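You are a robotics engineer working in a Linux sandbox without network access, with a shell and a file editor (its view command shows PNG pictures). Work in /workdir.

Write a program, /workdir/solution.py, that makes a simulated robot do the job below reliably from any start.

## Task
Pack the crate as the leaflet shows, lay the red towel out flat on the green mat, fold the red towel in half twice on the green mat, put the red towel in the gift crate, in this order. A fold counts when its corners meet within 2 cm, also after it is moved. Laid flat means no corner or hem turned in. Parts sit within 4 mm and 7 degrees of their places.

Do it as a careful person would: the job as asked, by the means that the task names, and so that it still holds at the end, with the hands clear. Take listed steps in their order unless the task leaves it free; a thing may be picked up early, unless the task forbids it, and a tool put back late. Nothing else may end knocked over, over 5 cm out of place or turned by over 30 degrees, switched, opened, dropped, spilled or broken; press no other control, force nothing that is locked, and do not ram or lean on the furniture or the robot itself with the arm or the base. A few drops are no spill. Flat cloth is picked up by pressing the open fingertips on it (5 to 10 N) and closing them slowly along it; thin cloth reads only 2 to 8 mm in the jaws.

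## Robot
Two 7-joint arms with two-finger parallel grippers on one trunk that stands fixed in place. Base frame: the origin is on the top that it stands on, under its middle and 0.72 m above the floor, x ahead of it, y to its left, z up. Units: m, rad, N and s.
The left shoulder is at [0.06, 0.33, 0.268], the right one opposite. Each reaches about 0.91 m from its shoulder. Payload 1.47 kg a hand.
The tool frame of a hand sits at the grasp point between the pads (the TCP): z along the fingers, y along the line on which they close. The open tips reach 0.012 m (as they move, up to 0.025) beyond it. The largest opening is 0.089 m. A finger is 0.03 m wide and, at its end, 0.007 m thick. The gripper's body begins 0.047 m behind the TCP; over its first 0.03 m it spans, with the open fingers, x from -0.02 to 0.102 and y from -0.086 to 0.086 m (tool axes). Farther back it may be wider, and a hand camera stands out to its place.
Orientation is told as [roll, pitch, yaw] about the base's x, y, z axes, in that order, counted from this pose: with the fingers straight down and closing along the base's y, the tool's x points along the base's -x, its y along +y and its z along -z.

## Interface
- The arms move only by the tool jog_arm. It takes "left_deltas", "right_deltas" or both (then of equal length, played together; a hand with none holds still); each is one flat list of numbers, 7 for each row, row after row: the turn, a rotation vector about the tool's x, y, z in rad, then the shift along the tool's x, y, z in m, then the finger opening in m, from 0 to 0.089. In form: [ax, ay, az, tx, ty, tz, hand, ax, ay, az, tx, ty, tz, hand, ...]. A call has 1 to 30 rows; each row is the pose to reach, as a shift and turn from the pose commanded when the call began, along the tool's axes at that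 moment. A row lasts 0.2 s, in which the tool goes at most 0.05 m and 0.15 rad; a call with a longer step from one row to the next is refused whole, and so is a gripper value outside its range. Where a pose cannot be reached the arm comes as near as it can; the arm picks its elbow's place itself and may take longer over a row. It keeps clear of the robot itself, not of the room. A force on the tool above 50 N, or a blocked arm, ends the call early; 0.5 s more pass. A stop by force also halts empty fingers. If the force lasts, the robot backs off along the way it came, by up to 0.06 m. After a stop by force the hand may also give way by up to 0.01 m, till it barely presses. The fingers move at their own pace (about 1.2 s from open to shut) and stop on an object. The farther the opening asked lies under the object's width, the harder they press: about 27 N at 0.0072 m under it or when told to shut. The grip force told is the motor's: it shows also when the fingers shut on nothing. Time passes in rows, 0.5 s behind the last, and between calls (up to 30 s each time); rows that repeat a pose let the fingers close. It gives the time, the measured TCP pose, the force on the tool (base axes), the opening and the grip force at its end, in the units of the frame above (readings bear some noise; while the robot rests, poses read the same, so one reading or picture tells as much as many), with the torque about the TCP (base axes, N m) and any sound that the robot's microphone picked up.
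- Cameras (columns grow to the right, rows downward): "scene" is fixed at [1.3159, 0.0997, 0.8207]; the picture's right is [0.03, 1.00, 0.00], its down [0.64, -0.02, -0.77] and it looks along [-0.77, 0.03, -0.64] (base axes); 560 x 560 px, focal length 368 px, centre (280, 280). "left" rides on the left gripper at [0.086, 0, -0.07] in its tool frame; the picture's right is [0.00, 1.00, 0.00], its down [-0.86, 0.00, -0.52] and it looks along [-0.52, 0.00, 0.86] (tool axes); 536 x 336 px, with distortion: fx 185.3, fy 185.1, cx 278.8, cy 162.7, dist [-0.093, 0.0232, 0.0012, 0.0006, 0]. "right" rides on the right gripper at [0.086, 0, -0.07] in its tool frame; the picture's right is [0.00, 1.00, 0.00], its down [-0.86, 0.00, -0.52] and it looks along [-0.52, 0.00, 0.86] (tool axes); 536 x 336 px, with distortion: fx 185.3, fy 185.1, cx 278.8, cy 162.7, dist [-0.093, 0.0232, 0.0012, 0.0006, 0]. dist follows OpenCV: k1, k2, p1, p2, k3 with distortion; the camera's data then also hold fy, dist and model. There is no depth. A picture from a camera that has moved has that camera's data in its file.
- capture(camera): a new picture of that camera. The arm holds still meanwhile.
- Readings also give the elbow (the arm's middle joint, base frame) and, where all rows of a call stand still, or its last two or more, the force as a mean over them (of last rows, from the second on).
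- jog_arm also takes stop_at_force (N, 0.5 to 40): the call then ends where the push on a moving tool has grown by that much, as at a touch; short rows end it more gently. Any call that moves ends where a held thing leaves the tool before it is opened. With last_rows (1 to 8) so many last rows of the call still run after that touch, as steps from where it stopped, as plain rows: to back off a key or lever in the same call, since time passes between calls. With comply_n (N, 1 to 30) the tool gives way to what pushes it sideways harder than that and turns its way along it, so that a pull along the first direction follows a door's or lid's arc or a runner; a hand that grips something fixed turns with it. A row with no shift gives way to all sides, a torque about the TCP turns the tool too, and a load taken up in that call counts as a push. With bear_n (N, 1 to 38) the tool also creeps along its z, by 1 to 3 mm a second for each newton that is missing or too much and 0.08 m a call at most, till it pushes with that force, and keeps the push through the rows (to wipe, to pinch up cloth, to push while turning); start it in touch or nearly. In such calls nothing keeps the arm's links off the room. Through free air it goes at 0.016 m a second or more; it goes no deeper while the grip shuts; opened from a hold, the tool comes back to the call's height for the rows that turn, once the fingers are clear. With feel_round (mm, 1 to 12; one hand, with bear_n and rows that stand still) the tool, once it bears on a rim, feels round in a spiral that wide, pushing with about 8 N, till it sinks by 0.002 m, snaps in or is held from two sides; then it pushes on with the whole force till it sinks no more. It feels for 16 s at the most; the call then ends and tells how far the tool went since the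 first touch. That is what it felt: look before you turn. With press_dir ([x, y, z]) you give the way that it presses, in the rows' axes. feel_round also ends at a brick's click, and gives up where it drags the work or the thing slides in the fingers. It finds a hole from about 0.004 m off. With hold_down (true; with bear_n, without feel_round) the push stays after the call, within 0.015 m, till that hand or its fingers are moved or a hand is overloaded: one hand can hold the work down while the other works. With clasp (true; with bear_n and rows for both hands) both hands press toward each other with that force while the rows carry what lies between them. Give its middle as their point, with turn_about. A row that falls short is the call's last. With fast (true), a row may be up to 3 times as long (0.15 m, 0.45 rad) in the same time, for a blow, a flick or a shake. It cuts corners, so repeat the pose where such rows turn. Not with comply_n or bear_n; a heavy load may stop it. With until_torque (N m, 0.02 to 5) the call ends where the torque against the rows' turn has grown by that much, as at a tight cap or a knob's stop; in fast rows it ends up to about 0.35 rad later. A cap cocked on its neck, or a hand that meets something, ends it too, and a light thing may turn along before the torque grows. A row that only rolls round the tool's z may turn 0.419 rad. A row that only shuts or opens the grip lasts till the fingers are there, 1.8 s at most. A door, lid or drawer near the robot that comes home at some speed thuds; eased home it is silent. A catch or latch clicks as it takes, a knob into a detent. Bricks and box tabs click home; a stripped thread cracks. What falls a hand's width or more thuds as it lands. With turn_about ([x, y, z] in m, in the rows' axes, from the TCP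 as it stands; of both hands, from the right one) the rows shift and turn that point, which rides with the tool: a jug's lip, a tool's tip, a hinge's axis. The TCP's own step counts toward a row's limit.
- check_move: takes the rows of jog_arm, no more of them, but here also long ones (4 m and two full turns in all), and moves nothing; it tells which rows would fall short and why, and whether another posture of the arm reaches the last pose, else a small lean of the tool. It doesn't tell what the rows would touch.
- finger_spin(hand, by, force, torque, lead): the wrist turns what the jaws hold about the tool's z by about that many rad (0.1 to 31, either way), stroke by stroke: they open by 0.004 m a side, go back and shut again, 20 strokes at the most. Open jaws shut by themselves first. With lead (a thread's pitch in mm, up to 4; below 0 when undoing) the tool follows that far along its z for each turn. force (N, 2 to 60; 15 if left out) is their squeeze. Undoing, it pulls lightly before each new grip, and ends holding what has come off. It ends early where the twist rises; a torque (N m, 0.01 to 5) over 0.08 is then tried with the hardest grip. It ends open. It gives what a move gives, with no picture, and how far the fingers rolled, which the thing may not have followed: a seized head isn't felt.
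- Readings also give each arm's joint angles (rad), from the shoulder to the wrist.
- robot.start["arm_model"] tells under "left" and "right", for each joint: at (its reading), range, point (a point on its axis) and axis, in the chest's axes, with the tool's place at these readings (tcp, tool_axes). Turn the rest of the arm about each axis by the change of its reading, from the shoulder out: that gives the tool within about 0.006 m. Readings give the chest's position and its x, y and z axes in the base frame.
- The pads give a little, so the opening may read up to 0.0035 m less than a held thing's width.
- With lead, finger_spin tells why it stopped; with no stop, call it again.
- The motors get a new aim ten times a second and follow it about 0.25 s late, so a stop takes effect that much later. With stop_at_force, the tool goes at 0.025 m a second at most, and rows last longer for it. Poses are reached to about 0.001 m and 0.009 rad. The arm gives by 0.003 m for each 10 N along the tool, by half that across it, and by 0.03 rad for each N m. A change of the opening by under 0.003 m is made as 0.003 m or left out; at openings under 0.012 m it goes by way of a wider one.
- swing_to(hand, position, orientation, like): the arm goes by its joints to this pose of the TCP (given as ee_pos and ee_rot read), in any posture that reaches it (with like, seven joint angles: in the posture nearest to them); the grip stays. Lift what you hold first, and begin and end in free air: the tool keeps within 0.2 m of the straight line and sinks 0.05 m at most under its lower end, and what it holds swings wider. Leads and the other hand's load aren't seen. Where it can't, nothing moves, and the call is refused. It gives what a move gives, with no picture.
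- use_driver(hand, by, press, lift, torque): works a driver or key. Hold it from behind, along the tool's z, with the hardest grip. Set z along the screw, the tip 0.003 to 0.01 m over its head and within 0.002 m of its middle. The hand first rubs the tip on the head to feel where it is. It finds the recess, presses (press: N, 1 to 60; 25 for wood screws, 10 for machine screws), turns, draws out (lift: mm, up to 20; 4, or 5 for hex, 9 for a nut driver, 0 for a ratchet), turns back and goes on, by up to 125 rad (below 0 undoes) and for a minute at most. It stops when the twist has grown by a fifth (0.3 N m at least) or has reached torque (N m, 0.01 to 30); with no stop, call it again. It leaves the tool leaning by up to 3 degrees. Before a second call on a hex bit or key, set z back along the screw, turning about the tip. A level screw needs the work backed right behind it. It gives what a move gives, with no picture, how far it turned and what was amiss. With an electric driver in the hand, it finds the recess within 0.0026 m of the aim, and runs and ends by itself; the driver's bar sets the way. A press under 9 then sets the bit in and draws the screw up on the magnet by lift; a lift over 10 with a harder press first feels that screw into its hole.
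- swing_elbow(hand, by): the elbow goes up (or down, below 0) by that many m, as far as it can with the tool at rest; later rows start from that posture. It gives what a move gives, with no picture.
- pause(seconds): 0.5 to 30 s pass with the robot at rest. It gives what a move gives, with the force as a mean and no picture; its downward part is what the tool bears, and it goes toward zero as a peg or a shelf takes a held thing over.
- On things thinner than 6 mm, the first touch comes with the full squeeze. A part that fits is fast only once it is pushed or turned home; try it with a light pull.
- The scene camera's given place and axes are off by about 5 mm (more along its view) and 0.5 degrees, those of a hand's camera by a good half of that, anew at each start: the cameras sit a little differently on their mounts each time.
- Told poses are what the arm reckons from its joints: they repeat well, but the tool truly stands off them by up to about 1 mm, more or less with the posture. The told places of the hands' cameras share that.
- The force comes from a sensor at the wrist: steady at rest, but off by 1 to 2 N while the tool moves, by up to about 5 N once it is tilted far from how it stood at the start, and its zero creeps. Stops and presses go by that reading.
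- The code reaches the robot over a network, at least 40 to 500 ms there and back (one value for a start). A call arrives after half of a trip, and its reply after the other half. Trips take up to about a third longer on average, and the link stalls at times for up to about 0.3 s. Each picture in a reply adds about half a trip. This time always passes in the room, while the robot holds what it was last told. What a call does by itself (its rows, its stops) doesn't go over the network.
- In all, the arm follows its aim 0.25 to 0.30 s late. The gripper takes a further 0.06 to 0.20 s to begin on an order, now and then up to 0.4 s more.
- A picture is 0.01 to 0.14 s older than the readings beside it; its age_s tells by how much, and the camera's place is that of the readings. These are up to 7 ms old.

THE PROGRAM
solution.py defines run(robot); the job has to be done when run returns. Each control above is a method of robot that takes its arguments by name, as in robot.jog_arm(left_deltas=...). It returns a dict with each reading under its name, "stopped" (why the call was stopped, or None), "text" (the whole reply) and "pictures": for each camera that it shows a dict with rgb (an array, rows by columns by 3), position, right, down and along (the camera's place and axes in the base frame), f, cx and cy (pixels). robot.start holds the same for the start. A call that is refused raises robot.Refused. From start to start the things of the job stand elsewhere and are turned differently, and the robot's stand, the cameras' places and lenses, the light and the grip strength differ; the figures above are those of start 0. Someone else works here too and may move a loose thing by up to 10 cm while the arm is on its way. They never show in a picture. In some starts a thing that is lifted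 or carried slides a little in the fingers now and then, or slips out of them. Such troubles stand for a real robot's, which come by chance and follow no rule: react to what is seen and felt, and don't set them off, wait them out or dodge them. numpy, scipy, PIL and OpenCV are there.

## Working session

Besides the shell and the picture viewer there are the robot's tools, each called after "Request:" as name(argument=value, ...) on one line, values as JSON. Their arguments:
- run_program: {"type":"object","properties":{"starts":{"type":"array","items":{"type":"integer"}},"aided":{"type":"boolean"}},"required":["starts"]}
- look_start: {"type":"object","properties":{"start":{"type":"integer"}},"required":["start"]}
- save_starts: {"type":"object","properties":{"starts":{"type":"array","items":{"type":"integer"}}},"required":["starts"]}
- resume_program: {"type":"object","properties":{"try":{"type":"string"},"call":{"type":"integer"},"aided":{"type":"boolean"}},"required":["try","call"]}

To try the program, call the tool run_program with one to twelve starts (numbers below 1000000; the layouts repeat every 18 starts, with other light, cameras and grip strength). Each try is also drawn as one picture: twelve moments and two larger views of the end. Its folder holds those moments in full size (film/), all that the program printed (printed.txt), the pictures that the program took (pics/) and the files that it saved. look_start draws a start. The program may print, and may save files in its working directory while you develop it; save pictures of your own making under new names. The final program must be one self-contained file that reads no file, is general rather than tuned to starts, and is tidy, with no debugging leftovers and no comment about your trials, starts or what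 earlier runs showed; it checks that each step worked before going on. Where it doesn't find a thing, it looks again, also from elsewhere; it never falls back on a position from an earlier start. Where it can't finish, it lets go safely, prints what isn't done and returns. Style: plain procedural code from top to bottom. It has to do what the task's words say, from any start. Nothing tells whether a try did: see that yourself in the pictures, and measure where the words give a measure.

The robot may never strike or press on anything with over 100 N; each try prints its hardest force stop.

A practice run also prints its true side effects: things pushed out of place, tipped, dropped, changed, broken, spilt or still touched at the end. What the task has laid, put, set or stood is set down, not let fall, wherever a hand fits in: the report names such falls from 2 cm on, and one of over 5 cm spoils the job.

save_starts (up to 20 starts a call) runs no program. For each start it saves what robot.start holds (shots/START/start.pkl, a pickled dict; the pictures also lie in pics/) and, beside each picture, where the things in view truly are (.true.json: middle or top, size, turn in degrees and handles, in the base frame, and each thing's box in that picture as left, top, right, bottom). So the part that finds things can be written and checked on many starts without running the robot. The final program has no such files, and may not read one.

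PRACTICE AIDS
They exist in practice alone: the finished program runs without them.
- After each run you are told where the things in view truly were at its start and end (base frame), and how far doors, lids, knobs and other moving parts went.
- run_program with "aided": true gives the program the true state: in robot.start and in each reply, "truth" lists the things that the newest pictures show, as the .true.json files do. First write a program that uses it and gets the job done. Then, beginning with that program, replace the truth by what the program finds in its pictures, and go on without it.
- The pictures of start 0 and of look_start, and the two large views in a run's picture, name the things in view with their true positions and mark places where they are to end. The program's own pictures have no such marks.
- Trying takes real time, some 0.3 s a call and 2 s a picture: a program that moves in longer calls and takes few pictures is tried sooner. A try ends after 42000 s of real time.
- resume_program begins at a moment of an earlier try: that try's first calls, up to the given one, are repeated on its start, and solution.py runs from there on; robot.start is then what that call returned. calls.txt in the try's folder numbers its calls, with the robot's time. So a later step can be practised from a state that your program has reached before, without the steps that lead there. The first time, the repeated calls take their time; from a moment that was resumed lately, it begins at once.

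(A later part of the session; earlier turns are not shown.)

View /workdir/viz/a.png

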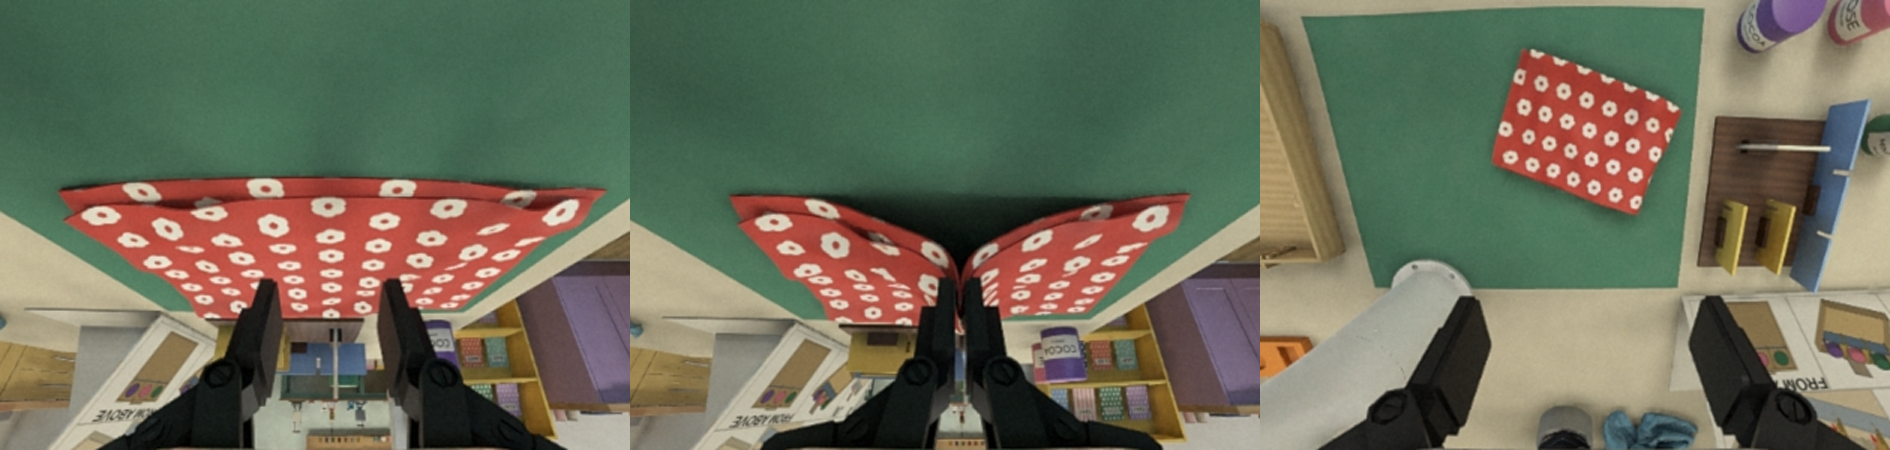

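```bash
cd /workdir; wc -l src/*.py; cat src/a_motion.py
```

```text
  264 src/a_motion.py
  206 src/b_vision.py
  130 src/c_things.py
  283 src/d_pack.py
  580 src/e_towel.py
   78 src/f_fold.py
 1541 total
"""Packs the gift crate, lays the towel flat, folds it twice and puts it into the crate."""
from itertools import product

import cv2
import numpy as np
from scipy import ndimage
from scipy.optimize import least_squares
from scipy.spatial.transform import Rotation
from scipy.special import expit

UP = np.array([0.0, 0.0, 1.0])
DOWN_POSE = np.diag([-1.0, 1.0, -1.0])      # tool axes at roll = pitch = yaw = 0
CAMERA_AT = np.array([0.086, 0.0, -0.07])   # hand camera, in the tool frame
CAMERA_AXES = np.array([[0, 1, 0], [-0.8558, 0, -0.5173], [-0.5173, 0, 0.8558]]).T
HANDS = ("left", "right")
OPEN = 0.089
WRIST = 0.247          # how far the wrist lies behind the grasp point
SAFE_HEIGHT = 0.34     # of a hand that passes over the leaflet

state = {}      # the robot, its last readings, the openings asked and what was found so far


class Trouble(Exception):
    """A step could not be finished."""


# ---------------------------------------------------------------- geometry

def turn(vector):
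    return cv2.Rodrigues(np.asarray(vector, float))[0]


def turn_between(a, b):
    """Rotation vector, in base axes, that takes the axes a to the axes b."""
    return Rotation.from_matrix(b @ a.T).as_rotvec()


def along(angle):
    return np.array([np.cos(angle), np.sin(angle), 0.0])


def heading(vector):
    return np.arctan2(vector[1], vector[0])


def norm(vector):
    return float(np.linalg.norm(vector))


def unit(vector):
    return vector / max(norm(vector), 1e-9)


def wrap(angle, period=2 * np.pi):
    return (angle + period / 2) % period - period / 2


def at_height(point, z):
    return np.array([point[0], point[1], z])


def tool_axes(yaw, lean=(0, 0, 0)):
    """Fingers down at that yaw, then tipped toward the level vector lean by its length."""
    return turn(np.cross(lean, UP)) @ turn(yaw * UP) @ DOWN_POSE


def yaw_and_lean(axes):
    fingers = axes[:, 2]
    lean = unit(at_height(fingers, 0)) * np.arccos(np.clip(-fingers[2], -1, 1))
    return heading(-(turn(np.cross(UP, lean)) @ axes)[:, 0]), lean


# ---------------------------------------------------------------- moving the arms

def pose(hand):
    now = state["now"]
    axes = Rotation.from_euler("xyz", now[hand + "_ee_rot"]).as_matrix() @ DOWN_POSE
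    return np.array(now[hand + "_ee_pos"]), axes


def aim(hand):
    return state["aim"].get(hand) or pose(hand)


def opening(hand):
    return state["now"][hand + "_gripper_width"]


def grip_force(hand):
    return state["now"][hand + "_grip_force"]


def force(hand):
    return np.array(state["now"][hand + "_force"])


def wrench(hand):
    return np.array([state["now"][hand + "_force"], state["now"][hand + "_ft_torque"]])


def shoulder(hand):
    return state["shoulder"][hand]


def wrist_reach(hand, place, axes):
    return norm(place - WRIST * axes[:, 2] - shoulder(hand))


def cramped(hand, place, axes):
    """Whether a pose brings the wrist so near the shoulder that the elbow has to swing down."""
    return wrist_reach(hand, place, axes) < 0.2


def deltas(hand, rows):
    """Rows of (place, axes, opening) in the form that the arm takes; turns may pass half a round."""
    (here, axes), flat, last = aim(hand), [], np.zeros(3)
    for place, row_axes, width in rows:
        twist = axes.T @ turn_between(axes, row_axes)
        last = min(twist, twist - 2 * np.pi * unit(twist), key=lambda other: norm(other - last))
        flat += [*last, *(axes.T @ (place - here)), width]
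    return {hand + "_deltas": [float(value) for value in flat]}


def play(paths, **options):
    """Runs rows of (place, axes[, opening]) for one or both hands; tells whether it was stopped."""
    if any(cramped(hand, *row[:2]) and not cramped(hand, *aim(hand)) for hand in paths for row in paths[hand]):
        raise Trouble("a hand would come too near its own base")
    count = max(len(rows) for rows in paths.values())
    for first in range(0, count, 30):
        orders = {}
        for hand, rows in paths.items():
            part = []
            for row in (rows + rows[-1:] * count)[first:min(first + 30, count)]:
                if len(row) > 2:
                    state["asked"][hand] = row[2]
                part.append((*row[:2], state["asked"][hand]))
            orders.update(deltas(hand, part))
            state["aim"][hand] = part[-1][:2]
        state["now"] = state["robot"].jog_arm(**orders, **options)
        for hand in paths:
            follow_aim(hand, bool(state["now"]["stopped"] or "bear_n" in options))
        if state["now"]["stopped"] or "out of reach" in state["now"]["text"]:
            return True
    return False


def follow_aim(hand, lost):
    """Keeps track of the commanded pose, which the readings only show in coarse steps."""
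    (place, axes), (true_place, true_axes) = aim(hand), pose(hand)
    shift, twist = true_place - place, turn_between(axes, true_axes)
    lost = lost or norm(shift) > 0.01 or norm(twist) > 0.06
    share = 1.0 if lost else 0.2 if norm(force(hand)) < 1.5 else 0.0
    state["aim"][hand] = place + share * shift, turn(share * twist) @ axes


def line(start, end, step=0.04, count=None):
    shift, twist = end[0] - start[0], turn_between(start[1], end[1])
    count = count or int(max(norm(shift) / step, norm(twist) / 0.13)) + 1
    return [(start[0] + shift * k / count, turn(twist * k / count) @ start[1])
            for k in range(1, count + 1)]


def polar(hand, place, axes):
    """A pose about the shoulder. The yaw is counted so that the last joint never meets its stop."""
    out = place - shoulder(hand)
    bearing = heading(out)
    yaw, lean = yaw_and_lean(axes)
    return np.r_[norm(out[:2]), bearing, place[2], (yaw - bearing) % (2 * np.pi),
                 (turn(-bearing * UP) @ lean)[:2]]


def arc(hand, start, end, step=0.04):
    """Rows that lead round the arm's own base instead of past it."""
    a, b = polar(hand, *start), polar(hand, *end)
    wrist = np.pi - state["sense"][hand] * state["now"][hand + "_joint angles"][6]
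    a[3] = wrist + wrap(a[3] - wrist)
    for count in range(1, 300):
        rows = []
        for k in range(count + 1):
            reach, bearing, z, yaw, lean_x, lean_y = a + (b - a) * k / count
            rows.append((at_height(shoulder(hand) + reach * along(bearing), z),
                         tool_axes(yaw + bearing, turn(bearing * UP) @ [lean_x, lean_y, 0])))
        if all(norm(q[0] - p[0]) < step and norm(turn_between(p[1], q[1])) < 0.13
               for p, q in zip(rows, rows[1:])):
            return rows[1:]


def move(hand, place, axes=None, width=None, step=0.04, **options):
    if width is not None:
        state["asked"][hand] = width
    start = aim(hand)
    return play({hand: line(start, (place, start[1] if axes is None else axes), step)}, **options)


def travel(hand, place, axes, height, width=None):
    """Up to a clear height, round the base, and down to the place."""
    if width is not None:
        state["asked"][hand] = width
    mend_posture(hand)
    start = aim(hand)
    lifted = (at_height(start[0], max(height, start[0][2])), start[1])
    above = (at_height(place, max(height, place[2])), axes)
    rows = line(start, lifted) if height > start[0][2] + 0.002 else []
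    rows += arc(hand, lifted, above)
    rows += line(above, (place, axes)) if above[0][2] > place[2] + 0.002 else []
    if play({hand: rows}):
        raise Trouble(f"the {hand} arm could not go where it was sent")
    raise_elbow(hand)


def descend(hand, z, touch, step=0.005):
    """Straight down to z, or till the push has grown by touch; tells whether it met something."""
    place, axes = aim(hand)
    touched = move(hand, at_height(place, z), step=step, stop_at_force=touch)
    if touched:
        place, axes = line((place, axes), pose(hand), count=2)[0]
        state["aim"][hand] = at_height(place, pose(hand)[0][2]), axes
    return touched


def rise(hand, z):
    move(hand, at_height(aim(hand)[0], max(z, aim(hand)[0][2])))


def set_fingers(hand, width):
    play({hand: [(*aim(hand), width)]})


def can_reach(hand, place, axes):
    rows = arc(hand, aim(hand), (at_height(place, max(place[2], 0.15)), axes))
    rows = rows[::-1][::len(rows) // 10 + 1][::-1] + [(place, axes)]
    orders = deltas(hand, [(*row, state["asked"][hand]) for row in rows])
    return "short" not in state["robot"].check_move(**orders)["text"]


def wrist_turn(hand, place, yaw):
    """How far a yaw at that place turns the wrist from the middle of its range."""
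    return abs(wrap(yaw - heading(place - shoulder(hand)) - np.pi))


def raise_elbow(hand):
    """Brings an elbow that has swung out sideways back over the line from shoulder to wrist."""
    place, axes = pose(hand)
    sideways = np.cross(UP, unit(at_height(place - WRIST * axes[:, 2] - shoulder(hand), 0)))
    if abs((np.array(state["now"][hand + "_elbow"]) - shoulder(hand)) @ sideways) > 0.06:
        state["now"] = state["robot"].swing_elbow(hand=hand, by=0.3)
        follow_aim(hand, True)


def mend_posture(hand):
    """Turns back an upper arm that has swung round its shoulder: from there the elbow would sink."""
    if abs(state["now"][hand + "_joint angles"][2]) < np.pi / 2:
        return
    out = at_height(aim(hand)[0] - shoulder(hand), 0)
    rise(hand, 0.2)
    move(hand, aim(hand)[0] + max(0.0, 0.34 - norm(out)) * unit(out))
    now, joints = state["now"], state["now"][hand + "_joint angles"]
    like = [float(state["sense"][hand] * heading(out)), 0.0, 0.0, joints[3], 0.0, joints[5], joints[6]]
    try:
        state["now"] = state["robot"].swing_to(hand=hand, position=list(now[hand + "_ee_pos"]),
                                               orientation=list(now[hand + "_ee_rot"]), like=like)
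    except state["robot"].Refused:
        return
    follow_aim(hand, True)
```

```bash
cd /workdir; cat src/f_fold.py; cat solution.py; cat dev/h.py
```

```text
# ---------------------------------------------------------------- folding it and putting it away

def drape(direction, path):
    """Lifts the line that the hands hold, so that the two halves hang together, and trails them down.

    The hands turn till their line has that direction. Each step of the path gives the place of its
    middle on the mat, how each hand leans, and the speed.
    """
    held = {hand: aim(hand) for hand in HANDS}
    half = at_height(held["left"][0] - held["right"][0], 0) / 2
    twist = turn(wrap(heading(direction) - heading(half)) * UP)
    for number, (middle, leans, step) in enumerate(path):
        carry({hand: (on_mat(*middle) + side * twist @ half, turn(np.cross(lean, UP)) @ twist @ held[hand][1])
               for hand, side, lean in zip(HANDS, (1, -1), leans)}, step)
        if number == 1:
            state["now"] = state["robot"].pause(seconds=1.5)
            note("hangs", corners())
    let_go(width=0.028)
    stand_by("right")


def measure_fold(size):
    """The frame of the folded towel; too large an outline tells that its corners have not met."""
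    cells, cloth, _ = towel_map(-0.1)
    frame = middle, _, sides = frame_of(cells, cloth)
    note("folded", mm(middle), sides - size, round(cloth.sum() * MAP_CELL ** 2 / sides.prod(), 3), corner_gaps(cells, cloth), spread())
    if np.abs(sides - size).max() > 0.03:
        raise Trouble("the corners of the fold do not meet")
    return frame


def fold_once(middle, axes, sides):
    """Folds the short hems onto each other; they end toward the left."""
    for hand, side in zip(HANDS, (1, -1)):
        pinch(hand, middle + side * (sides[1] / 2 - 0.025) * axes[1], axes[1], 0.042)
    aside, ahead = (NO_LEAN, way(0.6, 0)), (way(-0.3, 0),) * 2      # the right wrist keeps off the left arm
    drape(way(0, 1), (((-0.01, 0.016, 0.12), (NO_LEAN, way(0.3, 0)), 0.03), ((0.0, 0.016, 0.24), aside, 0.03),
                      ((0.02, 0.016, 0.22), aside, 0.03), ((-0.03, 0.016, 0.17), (NO_LEAN, way(0.4, 0)), 0.015),
                      ((-0.18, 0.016, 0.04), ahead, 0.02)))
    return measure_fold(TOWEL / (2, 1))


def fold_again(middle, axes, sides):
    """Folds the long hems onto each other; the four corners end on the near left.

    Fingers only pick up the top layer, so at the open end that layer is first pushed back.
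    """
    middle = middle - 0.004 * axes[1]       # the half that ends below has the longer way round the bend
    open_end, fold = (middle + side * sides[0] / 2 * axes[0] for side in (1, -1))
    gather("left", open_end - 0.044 * axes[0], axes[1], 0.06, end=0.02, drift=-axes[0])
    pinch("left", open_end - 0.026 * axes[0], axes[0], 0.05, lean=-0.25 * axes[0])
    pinch("right", fold + 0.011 * axes[0], -axes[0], 0.05)
    drape(way(1, 0), [((-0.125, v, z), (way(0, lean),) * 2, step) for v, z, lean, step in (
        (0.02, 0.12, 0.0, 0.03), (-0.07, 0.19, 0.0, 0.03), (-0.08, 0.16, 0.0, 0.03), (-0.04, 0.115, 0.1, 0.015),
        (0.055, 0.04, 0.3, 0.02))])
    return measure_fold(TOWEL / 2)


def stow(middle, axes, sides):
    """Carries the folded towel by its four corners and trails it down into the crate's large compartment."""
    centre = at_height(shifted(state["crate"], 0, (SIDE_GROOVES_Y + HALF_DEPTH) / 2), 0)
    twist = turn(wrap(state["crate"][2] - heading(axes[0]), np.pi) * UP)
    tip, inward = (sides[0] * axes[0] - sides[1] * axes[1]) / 2, unit(axes[1] - axes[0])
    pinch("left", middle + tip + 0.028 * inward, inward, OPEN)
    hand_axes, length = aim("left")[1], 2 * norm(tip)
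    carry({"left": (at_height(middle - 0.4 * tip, length + 0.06), hand_axes)}, 0.02)
    start = centre - 1.08 * twist @ tip
    travel("left", at_height(start, length + 0.07), twist @ hand_axes, 0.0)
    state["now"] = state["robot"].pause(seconds=1.0)
    carry({"left": (at_height(start, length), twist @ hand_axes)}, 0.015)
    end = centre + twist @ (tip + 0.028 * inward)
    carry({"left": (at_height(end, 0.04), twist @ hand_axes)}, 0.012)
    let_go(["left"], 0.03)
    note("stowed", corners(), spread())
    move("left", at_height(end - 0.016 * twist @ inward, 0.09), width=0.0)
    descend("left", 0.025, 3.0, step=0.003)
    rise("left", 0.2)
    note("patted", corners(), spread())
import sys; sys.path.insert(0,'/workdir')
from dev.h import *
@guarded
def run(robot):
    r=resumed(robot); by,lean,o1,span,shift=map(float,variant().split())
    middle,axes,sides=M(-0.105,0.016),np.array([U,V]),np.array([0.1979,0.2755])
    middle = middle - shift * axes[1]
    open_end, fold = (middle + side * sides[0] / 2 * axes[0] for side in (1, -1))
    open_end=open_end-0.003*axes[0]
    ax=reaching('left',M(-0.13,0.016,0.03),U); p=M(-0.13,0.016)
    approach('left',at_height(p,0.06),ax,0.08); descend('left',0.03,3.0) or descend('left',0.005,3.0,step=0.0015)
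    a=aim('left'); play({'left':[a]*2+line(a,(a[0]-by*U,a[1]),0.003)+[(a[0]-by*U,a[1])]*2},bear_n=4.0); rise('left',0.07); note('dragged',corners())
    travel('left',M(-0.025,0.016,0.07),tool_axes(heading(-U),-lean*U),0.07,span); shot('left')
    pinch("left", open_end - (0.015*np.cos(lean)+o1) * axes[0], axes[0], span, lean=-lean * axes[0])
    rise('left',0.07); shot('left')
    pinch("right", fold + (0.011-by/2) * axes[0], -axes[0], 0.05)
    E,b=np.array([-0.115,0.08]),np.array([-0.37,0.93])
    drape(way(0.93, 0.37), [((*(E-far*b), z), (NO_LEAN,way(*(l*b))), step) for far, z, l, step in (
        (0.07, 0.12, 0.0, 0.03), (0.17, 0.19, 0.0, 0.03), (0.175, 0.16, 0.0, 0.03), (0.1, 0.115, 0.0, 0.015),
        (0.02, 0.04, 0.15, 0.02),(0.0,0.036,0.25,0.01))])
    cells, cloth, _ = towel_map(-0.1); note(spread())
"dev harness: builds the solution from src/ and logs each call"
import glob,time,numpy as np,pickle
np.set_printoptions(precision=4,suppress=True,linewidth=170)
LOG=[]
class Spy:
    def __init__(s,robot): s.r=robot; s.Refused=robot.Refused; s.start=robot.start; s.truth=robot.start.get('truth'); s.f=open('log.txt','a'); s.n=0
    def __getattr__(s,name):
        def call(**kw):
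            t=time.time(); s.n+=1
            try: r=getattr(s.r,name)(**kw)
            except s.r.Refused as e:
                print(s.n,name,'REFUSED',e,file=s.f,flush=True); raise
            if 'truth' in r: s.truth=r['truth']
            if name=='capture': print(s.n,name,kw,file=s.f,flush=True); return r
            if name=='check_move': print(s.n,name,r['text'],file=s.f,flush=True); return r
            extra=[l for l in r['text'].split('\n') if not l.startswith(('time_s','left_','right_','chest','left joints','right joints'))]
            hs=[h for h in('left','right') if h+'_deltas' in kw or kw.get('hand')==h] or ['left','right']
            o={k:v for k,v in kw.items() if 'deltas' not in k and k not in('like','position','orientation','hand')}
            for h in hs:
                print(f"{s.n} {name[:5]} t={r['time_s']} ({time.time()-t:.0f}) {h[0]} n={len(kw.get(h+'_deltas',[]))//7} p={r[h+'_ee_pos']} r={r[h+'_ee_rot']} F={r[h+'_force']} T={r[h+'_ft_torque']} w={r[h+'_gripper_width']} g={r[h+'_grip_force']} q={np.round(r[h+'_joint angles'],2).tolist()}",o or '',extra or '',file=s.f,flush=True)
            return r
        return call
    def note(s,*a): print('#',*a,file=s.f,flush=True)
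def source(): return '\n\n'.join(open(f).read() for f in sorted(glob.glob('/workdir/src/*.py')))
exec(compile(source(),'src','exec'),globals())
def init(robot):
    spy=Spy(robot); st=robot.start
    state.update(robot=spy,now=st,aim={},places={},tried=[],chance=np.random.default_rng(0),mount={h:np.zeros(6) for h in HANDS},gains={h:np.ones(3) for h in HANDS},asked={h:(min(OPEN,st[h+'_gripper_width']) if st[h+'_grip_force']<3 else 0.0) for h in HANDS},
        shoulder={'left':np.array([.06,.33,.268]),'right':np.array([.06,-.33,.268])})
    mod=pickle.load(open('/workdir/shots/0/start.pkl','rb'))['arm_model']
    state['sense']={h:np.sign(np.dot(mod[h]['axis'][6],mod[h]['tool_axes'][2])) for h in HANDS}
    return spy
def note(*a): state['robot'].note(*a)
def thing(name): return [t for t in state['robot'].truth if t['name']==name]
s_=np.sqrt(.5); U=np.array([-s_,s_,0]); V=np.array([s_,s_,0]); MAT=np.array([0.29,0.368,0.003])
def M(u,v,z=0.): return MAT+u*U+v*V+z*UP
def toM(p): d=np.array(p)-MAT; return np.array([d@U,d@V,d[2]])
rad=np.radians
def corners():
    t=thing('red towel')
    return (' '.join('(%d,%d,%d)'%tuple(np.round(toM(c)*1e3)) for c in t[0]['own_corners']),t[0]['lies_open'],t[0]['top_z']) if t else None
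def packed(robot):
    r=init(robot); state.update(pickle.load(open('/workdir/dev/state0.pkl','rb')))
    state['mat']=np.array([0.29,0.368,rad(135)]); state['hanging']=M(-0.15,0.05); return r
def shot(c='scene'):
    state['robot'].capture(camera=c); note('towel',corners())
def bare(robot):
    r=init(robot); state['mat']=np.array([0.29,0.368,rad(135)]); state['hanging']=M(-0.15,0.02)
    P=look_round({'right':[40]}); park('right'); P+=look_round({'left':[15]}); balance_colours(P); return r
def guarded(f):
    def run(robot):
        try: f(robot)
        except Exception as e:
            import traceback; note('FAILED',repr(e),[(x.name,x.lineno) for x in traceback.extract_tb(e.__traceback__)][1:5])
    return run

def mm(p): return '(%d,%d,%d)'%tuple(np.round(toM(p)*1e3))
def stroke(hand,a,b,axes,gap):
    off=-0.025*axes[:,2]+(gap+0.007*abs(axes[2,1])+0.015*abs(axes[2,0]))*UP
    move(hand,a+off+0.05*UP,axes,0.0); move(hand,a+off,step=0.015)
    move(hand,b+off,step=0.01); move(hand,b+off-0.04*axes[:,2]); shot(hand)
def resumed(robot):
    r=packed(robot); state['mount']['left'][:]=0; state['gains']={h:np.ones(3) for h in HANDS}; return r
def tilt(axes,lean): return turn(np.cross(lean,UP))@axes
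def ext(w): return np.interp(w,[0.015,0.03,0.045,0.06,0.075,0.089],[0.025,0.0247,0.0235,0.0212,0.0172,0.0121])
def spread():
    c=np.array(thing('red towel')[0]['own_corners']); return round(1e3*max(norm(a-b) for a in c for b in c))
def sweep(hand,middle,axes,span,end=0.0,shift=np.zeros(3),press=7):
    tips=lambda w,z: at_height(middle+(span-w)/2*shift,z)-ext(w)*axes[:,2]
    travel(hand,tips(span,0.03),axes,0.12,span); descend(hand,0.015,3,step=0.0015)
    z=(aim(hand)[0]+ext(span)*axes[:,2])[2]
    ws=np.r_[[span]*3,np.linspace(span,end,int((span-end)/0.005)+1)[1:],[end]*2]
    play({hand:[(tips(w,z),axes,w) for w in ws]},bear_n=press); note('swept',hand,opening(hand),force(hand),state['now'][hand+'_grip_force'])
    rise(hand,0.045)
def variant():
    "pops the next line of dev/queue.txt"
    L=open('/workdir/dev/queue.txt').read().split('\n'); open('/workdir/dev/queue.txt','w').write('\n'.join(L[1:])); note('variant',L[0]); return L[0]

import os,re
START=int(re.findall(r'start(\d+)',os.getcwd())[-1]) if 'start' in os.getcwd() else -1
KEEP=('mount','gains','mat','crate','hanging')
def keep(): os.makedirs('/workdir/dev/cal',exist_ok=True); pickle.dump({k:state[k] for k in KEEP},open(f'/workdir/dev/cal/{START}.pkl','wb'))
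def resumed(robot):
    r=init(robot); state.update(pickle.load(open(f'/workdir/dev/cal/{START}.pkl','rb'))); return r
def bare(robot):
    r=init(robot); P=survey(robot.start); measure_crate('left',spot_crate(P))
    state['mat']=fit([p for p in P if p['hand']=='left'],mat_outline(),'green',state['mat'],(4,2.5))[0]
    state['hanging']=on_mat(-0.15,0.02); note('mat',state['mat']); keep(); state['P']=P; return r
```

```bash
cd /workdir; cat src/b_vision.py src/c_things.py
```

```text
# ---------------------------------------------------------------- pictures

# Each colour: its range of hue in degrees, its least saturation, and weights on red, green and
# blue that make it stand out from the table.
COLOURS = {
    "wood": ((24, 44), 0.36, (1.0, 0.0, 0.0)),
    "green": ((105, 175), 0.12, (-1.0, 1.0, 0.0)),
    "blue": ((190, 240), 0.1, (-1.0, 0.0, 1.0)),
    "yellow": ((38, 62), 0.48, (0.0, 1.0, -1.2)),
    "pink": ((325, 360), 0.11, (1.0, -1.0, 0.0)),
    "purple": ((255, 310), 0.1, (0.0, -1.0, 1.0)),
    "white": ((0, 360), 0.0, (0.0, 0.0, 0.7)),
    "red": ((342, 376), 0.45, (1.0, -1.0, 0.0)),
}


def prepared(picture, hand):
    rgb = (np.asarray(picture["rgb"]) * state["gains"][hand]).astype(np.float32)
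    hsv = cv2.cvtColor(cv2.GaussianBlur(rgb, (0, 0), 0.7) / 255, cv2.COLOR_RGB2HSV)
    fingers = (hsv[..., 2] < 0.27) & (hsv[..., 1] * hsv[..., 2] < 0.075)
    fingers[:172] = False
    fingers[274:] = True
    fingers = cv2.morphologyEx(fingers.astype(np.uint8), cv2.MORPH_OPEN, np.ones((3, 3)))
    return {"hand": hand, "raw": picture, "rgb": rgb, "hsv": hsv,
            "free": cv2.dilate(fingers, np.ones((7, 7))) == 0,
            "told": (np.array(picture["position"]),
                     np.array([picture["right"], picture["down"], picture["along"]]).T),
            "focal": np.array([picture["f"], picture.get("fy", picture["f"])]),
            "centre": np.array([picture["cx"], picture["cy"]]), "dist": np.array(picture["dist"])}


def look(hand):
    return prepared(state["robot"].capture(camera=hand)["pictures"][hand], hand)


def viewpoint(eye, yaw, tilt):
    """The pose that puts the camera at eye, with the fingers tipped by tilt toward its side."""
    axes = tool_axes(yaw, -tilt * along(yaw))
    return eye - axes @ CAMERA_AT, axes


def camera(picture):
    """The camera's place and axes, corrected for how it really sits on its mount."""
    (place, axes), mount = picture["told"], state["mount"][picture["hand"]]
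    return place + axes @ mount[:3], axes @ turn(mount[3:])


def project(picture, points):
    place, axes = camera(picture)
    seen = (points - place) @ axes
    x, y = (seen[..., k] / np.maximum(seen[..., 2], 1e-3) for k in (0, 1))
    k1, k2, p1, p2, k3 = picture["dist"]
    r2 = x * x + y * y
    gain = 1 + r2 * (k1 + r2 * (k2 + r2 * k3))
    bent = np.stack([x * gain + 2 * p1 * x * y + p2 * (r2 + 2 * x * x),
                     y * gain + 2 * p2 * x * y + p1 * (r2 + 2 * y * y)], -1)
    return np.clip(picture["centre"] + picture["focal"] * bent, -5000, 5000)


def sample(image, pixels, border=cv2.BORDER_CONSTANT):
    flat = pixels.reshape(len(pixels), -1, 2).astype(np.float32)
    values = cv2.remap(image.astype(np.float32), flat, None, cv2.INTER_LINEAR, borderMode=border)
    return values.reshape(pixels.shape[:-1] + image.shape[2:])


def coloured(picture, colour):
    (low, high), least, _ = COLOURS[colour]
    hue, saturation, value = np.moveaxis(picture["hsv"], -1, 0)
    return ((hue - low) % 360 < high - low) & (saturation > least) & (value > 0.18)


def contrast(picture, colour):
    return picture["rgb"] @ np.array(COLOURS[colour][2], np.float32)


# ---------------------------------------------------------------- a rough search from above

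CELL = 0.005


def grid(centre, reach, cell=CELL):
    steps = np.arange(-reach, reach + cell / 2, cell)
    return np.stack([*np.meshgrid(centre[0] + steps, centre[1] + steps, indexing="ij"),
                     np.zeros((len(steps), len(steps)))], -1)


def votes(pictures, colour, heights, cells, ignore=None):
    """For each cell, the share of the views that show the colour at these heights above it."""
    hits, views = 0.0, 0.0
    for picture in pictures:
        free = picture["free"] & ~ignore(picture) if ignore else picture["free"]
        layers = np.dstack([coloured(picture, colour) & free, free])
        for z in heights:
            seen = sample(layers, project(picture, cells + z * UP))
            hits, views = hits + seen[..., 0], views + seen[..., 1]
    return hits / np.maximum(views, 1.3 * len(heights))


def search(layer, cells, size, yaws, count=1, margin=0.006):
    """The best (score, [x, y, yaw]) of a rectangle, or of a disc, that is full inside and empty around."""
    offsets = grid((0, 0), norm(size) / 2 + 0.035)
    scores = []
    for yaw in yaws:
        local = offsets @ turn(yaw * UP)
        beyond = (np.max(np.abs(local[..., :2]) - np.array(size) / 2, -1) if len(size) == 2
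                  else np.linalg.norm(local, axis=-1) - size[0] / 2)
        inside, around = beyond < 0.002, (beyond > margin) & (beyond < margin + 0.014)
        kernels = [inside / inside.sum() - side / side.sum()
                   for side in (around & (local[..., 1] > 0), around & (local[..., 1] < 0))]
        scores.append(np.min([cv2.filter2D(layer.astype(float), -1, kernel) for kernel in kernels], 0))
    best, which = np.max(scores, 0), np.argmax(scores, 0)
    found = []
    for _ in range(count):
        index = np.unravel_index(np.argmax(best), best.shape)
        found.append((best[index], np.r_[cells[index][:2], yaws[which[index]]]))
        best[np.linalg.norm(cells - cells[index], axis=-1) < 0.045] = -1
    return found


# ---------------------------------------------------------------- fitting outlines to pictures

def edge(start, end, face, other, spacing, least=1):
    """Samples (point, half length, face normal, face normal) of the edge between two faces."""
    start, end = np.array(start, float), np.array(end, float)
    count = max(least, round(norm(end - start) / spacing))
    step = (end - start) / count
    return [(start + (k + 0.5) * step, 0.35 * step, face, other) for k in range(count)]


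def prism(corners, low, high, spacing):
    """The edges of an upright convex solid; its corners go round counter-clockwise."""
    corners = [at_height(corner, 0) for corner in corners]
    edges, least = [], 4 if len(corners) == 4 else 1
    for before, a, b in zip(corners[-1:] + corners, corners, corners[1:] + corners):
        side, last_side = unit(np.cross(b - a, UP)), unit(np.cross(a - before, UP))
        edges += edge(a + high * UP, b + high * UP, UP, side, spacing, least)
        edges += edge(a + low * UP, b + low * UP, -UP, side, spacing, least)
        edges += edge(a + low * UP, a + high * UP, side, last_side, spacing)
    return np.array(edges)


def rectangle(length, width):
    return [np.array([x * length, y * width]) / 2 for x, y in ((1, 1), (-1, 1), (-1, -1), (1, -1))]


def level_frame(place):
    return at_height(place, 0), turn(place[2] * UP)


def find_edges(picture, outline, frame, colour, reach):
    """Which samples of the outline are in view and found, and where and across what they lie."""
    origin, axes = frame
    points, half, face, other = (outline[:, k] @ axes.T for k in range(4))
    points = points + origin
    sight = camera(picture)[0] - points
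    on_outline = (((sight * face).sum(1) > 0) != ((sight * other).sum(1) > 0)) | (face == other).all(1)
    pixels = project(picture, points)
    tangent = project(picture, points + half) - pixels
    normal = tangent[:, ::-1] * [-1, 1] / (np.linalg.norm(tangent, axis=1, keepdims=True) + 1e-9)
    outward = project(picture, points + 1e-4 * (face + other)) - pixels
    normal *= np.sign((normal * outward).sum(1, keepdims=True))
    across = np.arange(-reach - 1.5, reach + 1.6, 0.25)
    patch = (pixels[:, None, None] + across[:, None, None] * normal[:, None, None]
             + np.linspace(-1, 1, 5)[:, None] * tangent[:, None, None])
    profile = sample(contrast(picture, colour), patch, cv2.BORDER_REPLICATE).mean(2)
    fall = -4 * ndimage.gaussian_filter1d(profile, 2.5, axis=1, order=1)
    peak = np.argmax(fall[:, 6:-6], 1) + 6
    a, b, c = (fall[np.arange(len(peak)), peak + k] for k in (-1, 0, 1))
    offset = across[peak] + 0.125 * np.clip((a - c) / np.minimum(a - 2 * b + c, -1e-6), -2, 2)
    in_view = on_outline & (sample(picture["free"], pixels[:, None] + [[-3, -3], [3, 3]]).min(1) > 0.9)
    found = in_view & (b >= np.maximum(a, c)) & (b > 3.5)
    return in_view, found, pixels + offset[:, None] * normal, normal, np.minimum(b / 14, 1)


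def fit(pictures, outline, colour, guess, reaches=(4, 2.5, 1.5), frame=level_frame, calibrate=False):
    """Moves a guess till the outline lies on the pictures' edges; also gives the share that does.

    With calibrate, the seat of the camera on its mount is found along with it.
    """
    hand, count = pictures[0]["hand"], len(guess)
    values = np.r_[guess, state["mount"][hand] if calibrate else []]
    stiffness = np.r_[[150.0, 150.0, 15.0][:count], [100.0] * 3, [60.0] * 3][:len(values)]

    def misses(trial, edges, expected=None):
        if calibrate:
            state["mount"][hand] = trial[count:].copy()
        origin, axes = frame(trial[:count])
        gaps = [((project(picture, origin + outline[found, 0] @ axes.T) - pixels[found])
                 * normal[found]).sum(1) * (1 if expected is None else weight[found])
                for picture, (_, found, pixels, normal, weight) in zip(pictures, edges)]
        return np.concatenate(gaps if expected is None else gaps + [(trial - expected) * stiffness])

    for reach in reaches:
        edges = [find_edges(picture, outline, frame(values[:count]), colour, reach)
                 for picture in pictures]
        expected = np.r_[values[:count], np.zeros(6)][:len(values)]
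        values = least_squares(misses, values, args=(edges, expected), loss="soft_l1",
                               f_scale=0.15 * reach, x_scale=1e-3, max_nfev=12).x
        gaps = misses(values, edges)
    in_view = sum(seen[0].sum() for seen in edges)
    return values[:count], (np.abs(gaps) < 0.6 * reaches[-1]).sum() / max(in_view, 8)


def best_fit(pictures, outline, colour, guesses, reaches=(4, 2.5, 1.5)):
    return max((fit(pictures, outline, colour, guess, reaches) for guess in guesses),
               key=lambda result: result[1])
# ---------------------------------------------------------------- the things of the job

# The crate in its own frame: x across it, y from the back with the pocket to the front.
RIM, FLOOR, WALL = 0.0415, 0.005, 0.0056
HALF_WIDTH, HALF_DEPTH = 0.1178, 0.1347
GROOVE, RIB = 0.0054, 0.0058
SIDE_GROOVES_Y, BACK_GROOVES_X = -0.0559, 0.039
POCKET_HALF_WIDTH, POCKET_Y = 0.0288, -0.1431

MAT_SIZE, MAT_TOP, MAT_GREEN = (0.456, 0.346), 0.003, np.array([0.68, 1.0, 0.79])
RACK_TOP, BOARD_THICKNESS, TIN_WIDTH = 0.006, 0.004, 0.053

# Boards: colour, length and height. Tins: colour and height.
BOARDS = {"long divider": ("blue", 0.234, 0.05), "first short divider": ("yellow", 0.088, 0.05),
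          "second short divider": ("yellow", 0.088, 0.05), "greeting board": ("white", 0.056, 0.085)}
DIVIDERS = list(BOARDS)[:3]
TINS = {"tea tin": ("green", 0.070), "candle tin": ("pink", 0.062), "cocoa tin": ("purple", 0.066)}

# Where the leaflet puts them: x, y and yaw in the crate's frame. A short divider's notch is ahead.
CELLS_X, CELLS_Y = 0.0794, -0.0963
PLACES = {"long divider": (0.0, SIDE_GROOVES_Y, 0.0),
          "first short divider": (-BACK_GROOVES_X, -0.0899, np.pi / 2),
          "second short divider": (BACK_GROOVES_X, -0.0899, np.pi / 2),
          "tea tin": (CELLS_X, CELLS_Y, 0.0), "candle tin": (0.0, CELLS_Y, 0.0),
          "cocoa tin": (-CELLS_X, CELLS_Y, 0.0), "greeting board": (0.0, POCKET_Y, 0.0)}


def crate_outline():
    """The edges of the light top of the crate's walls, ribs and pocket."""
    edges = []

    def add(start, end, outward, spacing=0.018):
        outward = at_height(outward, 0)
        edges.extend(edge(at_height(start, RIM), at_height(end, RIM), outward, outward, spacing))

    x, y, groove_y = HALF_WIDTH, HALF_DEPTH, SIDE_GROOVES_Y
    for side in (-1, 1):
        add((side * x, 0.005 - y), (side * x, groove_y - 0.012), (-side, 0))
        add((side * x, groove_y + 0.012), (side * x, y - 0.005), (-side, 0))
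        add((side * (x + WALL), -y), (side * (x + WALL), y), (side, 0))
        add((side * (x - 0.005), -y), (side * (BACK_GROOVES_X + 0.012), -y), (0, 1))
        add((side * x, -y - WALL), (side * (POCKET_HALF_WIDTH + 0.008), -y - WALL), (0, -1))
        add((side * POCKET_HALF_WIDTH, -y - WALL), (side * POCKET_HALF_WIDTH, -y - 2 * WALL), (-side, 0))
        add((-POCKET_HALF_WIDTH, POCKET_Y + side * WALL / 2), (POCKET_HALF_WIDTH, POCKET_Y + side * WALL / 2),
            (0, -side), 0.01)
        for rib in (-1, 1):
            for off, facing in ((rib * GROOVE / 2, -rib), (rib * (GROOVE / 2 + RIB), rib)):
                add((side * x, groove_y + off), (side * (x - RIB), groove_y + off), (0, facing))
                add((side * BACK_GROOVES_X + off, -y), (side * BACK_GROOVES_X + off, RIB - y), (facing, 0))
    add((0.012 - BACK_GROOVES_X, -y), (BACK_GROOVES_X - 0.012, -y), (0, 1))
    add((0.005 - x, y), (x - 0.005, y), (0, -1))
    add((-x, y + WALL), (x, y + WALL), (0, 1))
    return np.array(edges)


def board_outline(name, foot):
    _, length, height = BOARDS[name]
    return prism(rectangle(length, BOARD_THICKNESS), foot, foot + height, 0.008)


def tin_outline(name, foot):
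    corners = [TIN_WIDTH / 2 * along(angle) for angle in np.radians(np.arange(0, 360, 10))]
    return prism(corners, foot, foot + TINS[name][1], 0.012)


def mat_outline():
    return prism(rectangle(*MAT_SIZE), 0.0, MAT_TOP, 0.02)


def shifted(place, x, y, yaw=0.0):
    """A place (x, y, yaw) that is given in the frame of another."""
    return np.r_[(at_height(place, 0) + turn(place[2] * UP) @ [x, y, 0])[:2], place[2] + yaw]


def mat_pixels(picture):
    corners = [at_height(shifted(state["mat"], *corner), MAT_TOP) for corner in rectangle(*MAT_SIZE)]
    rim = [a + share * (b - a) for a, b in zip(corners, corners[1:] + corners) for share in np.arange(0, 1, 0.05)]
    mask = np.zeros(picture["free"].shape, np.uint8)
    cv2.fillPoly(mask, [project(picture, np.array(rim)).astype(np.int32)], 1)
    return cv2.dilate(mask, np.ones((7, 7))) > 0


# ---------------------------------------------------------------- finding them

WORK_AREA = ((0.35, 0.05), 0.85)
HALF_TURN = np.radians(np.arange(0, 180, 3))


def spot_mat(pictures):
    cells = grid(*WORK_AREA)
    layer = votes(pictures, "green", [MAT_TOP], cells) + votes(pictures, "red", [MAT_TOP], cells)
    score, guess = search(layer, cells, MAT_SIZE, HALF_TURN)[0]
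    return fit(pictures, mat_outline(), "green", guess, (6, 4, 3))[0] if score > 0.5 else None


def balance_colours(pictures):
    """Takes each camera's colour cast out of its pictures, with the mat's green as the measure."""
    for hand in HANDS:
        greens = [picture["rgb"][mat_pixels(picture) & coloured(picture, "green")]
                  for picture in pictures if picture["hand"] == hand]
        if sum(map(len, greens)) > 2000:
            green = np.median(np.concatenate(greens), 0)
            state["gains"][hand] = state["gains"][hand] * MAT_GREEN * green[1] / green
    return [prepared(picture["raw"], picture["hand"]) for picture in pictures]


def spot_crate(pictures, area=WORK_AREA):
    cells = grid(*area)
    size = (2 * (HALF_WIDTH + WALL), 2 * (HALF_DEPTH + WALL))
    score, guess = search(votes(pictures, "wood", [RIM], cells), cells, size, HALF_TURN)[0]
    state["score"] = score
    return guess if score > 0.3 else None


def spot_tin(pictures, name, area=WORK_AREA):
    colour, height = TINS[name]
    cells = grid(*area)
    layer = votes(pictures, colour, [height], cells, mat_pixels if colour == "green" else None)
    score, guess = search(layer, cells, (TIN_WIDTH,), [0.0])[0]
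    state["score"] = score
    return guess if score > 0.35 else None


def spot_boards(pictures, name, area=WORK_AREA, yaws=HALF_TURN, count=1):
    colour, length, height = BOARDS[name]
    cells = grid(*area)
    layer = votes(pictures, colour, RACK_TOP + height * np.array([0.4, 0.6, 0.8]), cells)
    found = search(layer, cells, (length, 0.01), yaws, count, margin=0.01)
    state["score"] = [f[0] for f in found]
    return [guess for score, guess in found if score > 0.2]
```

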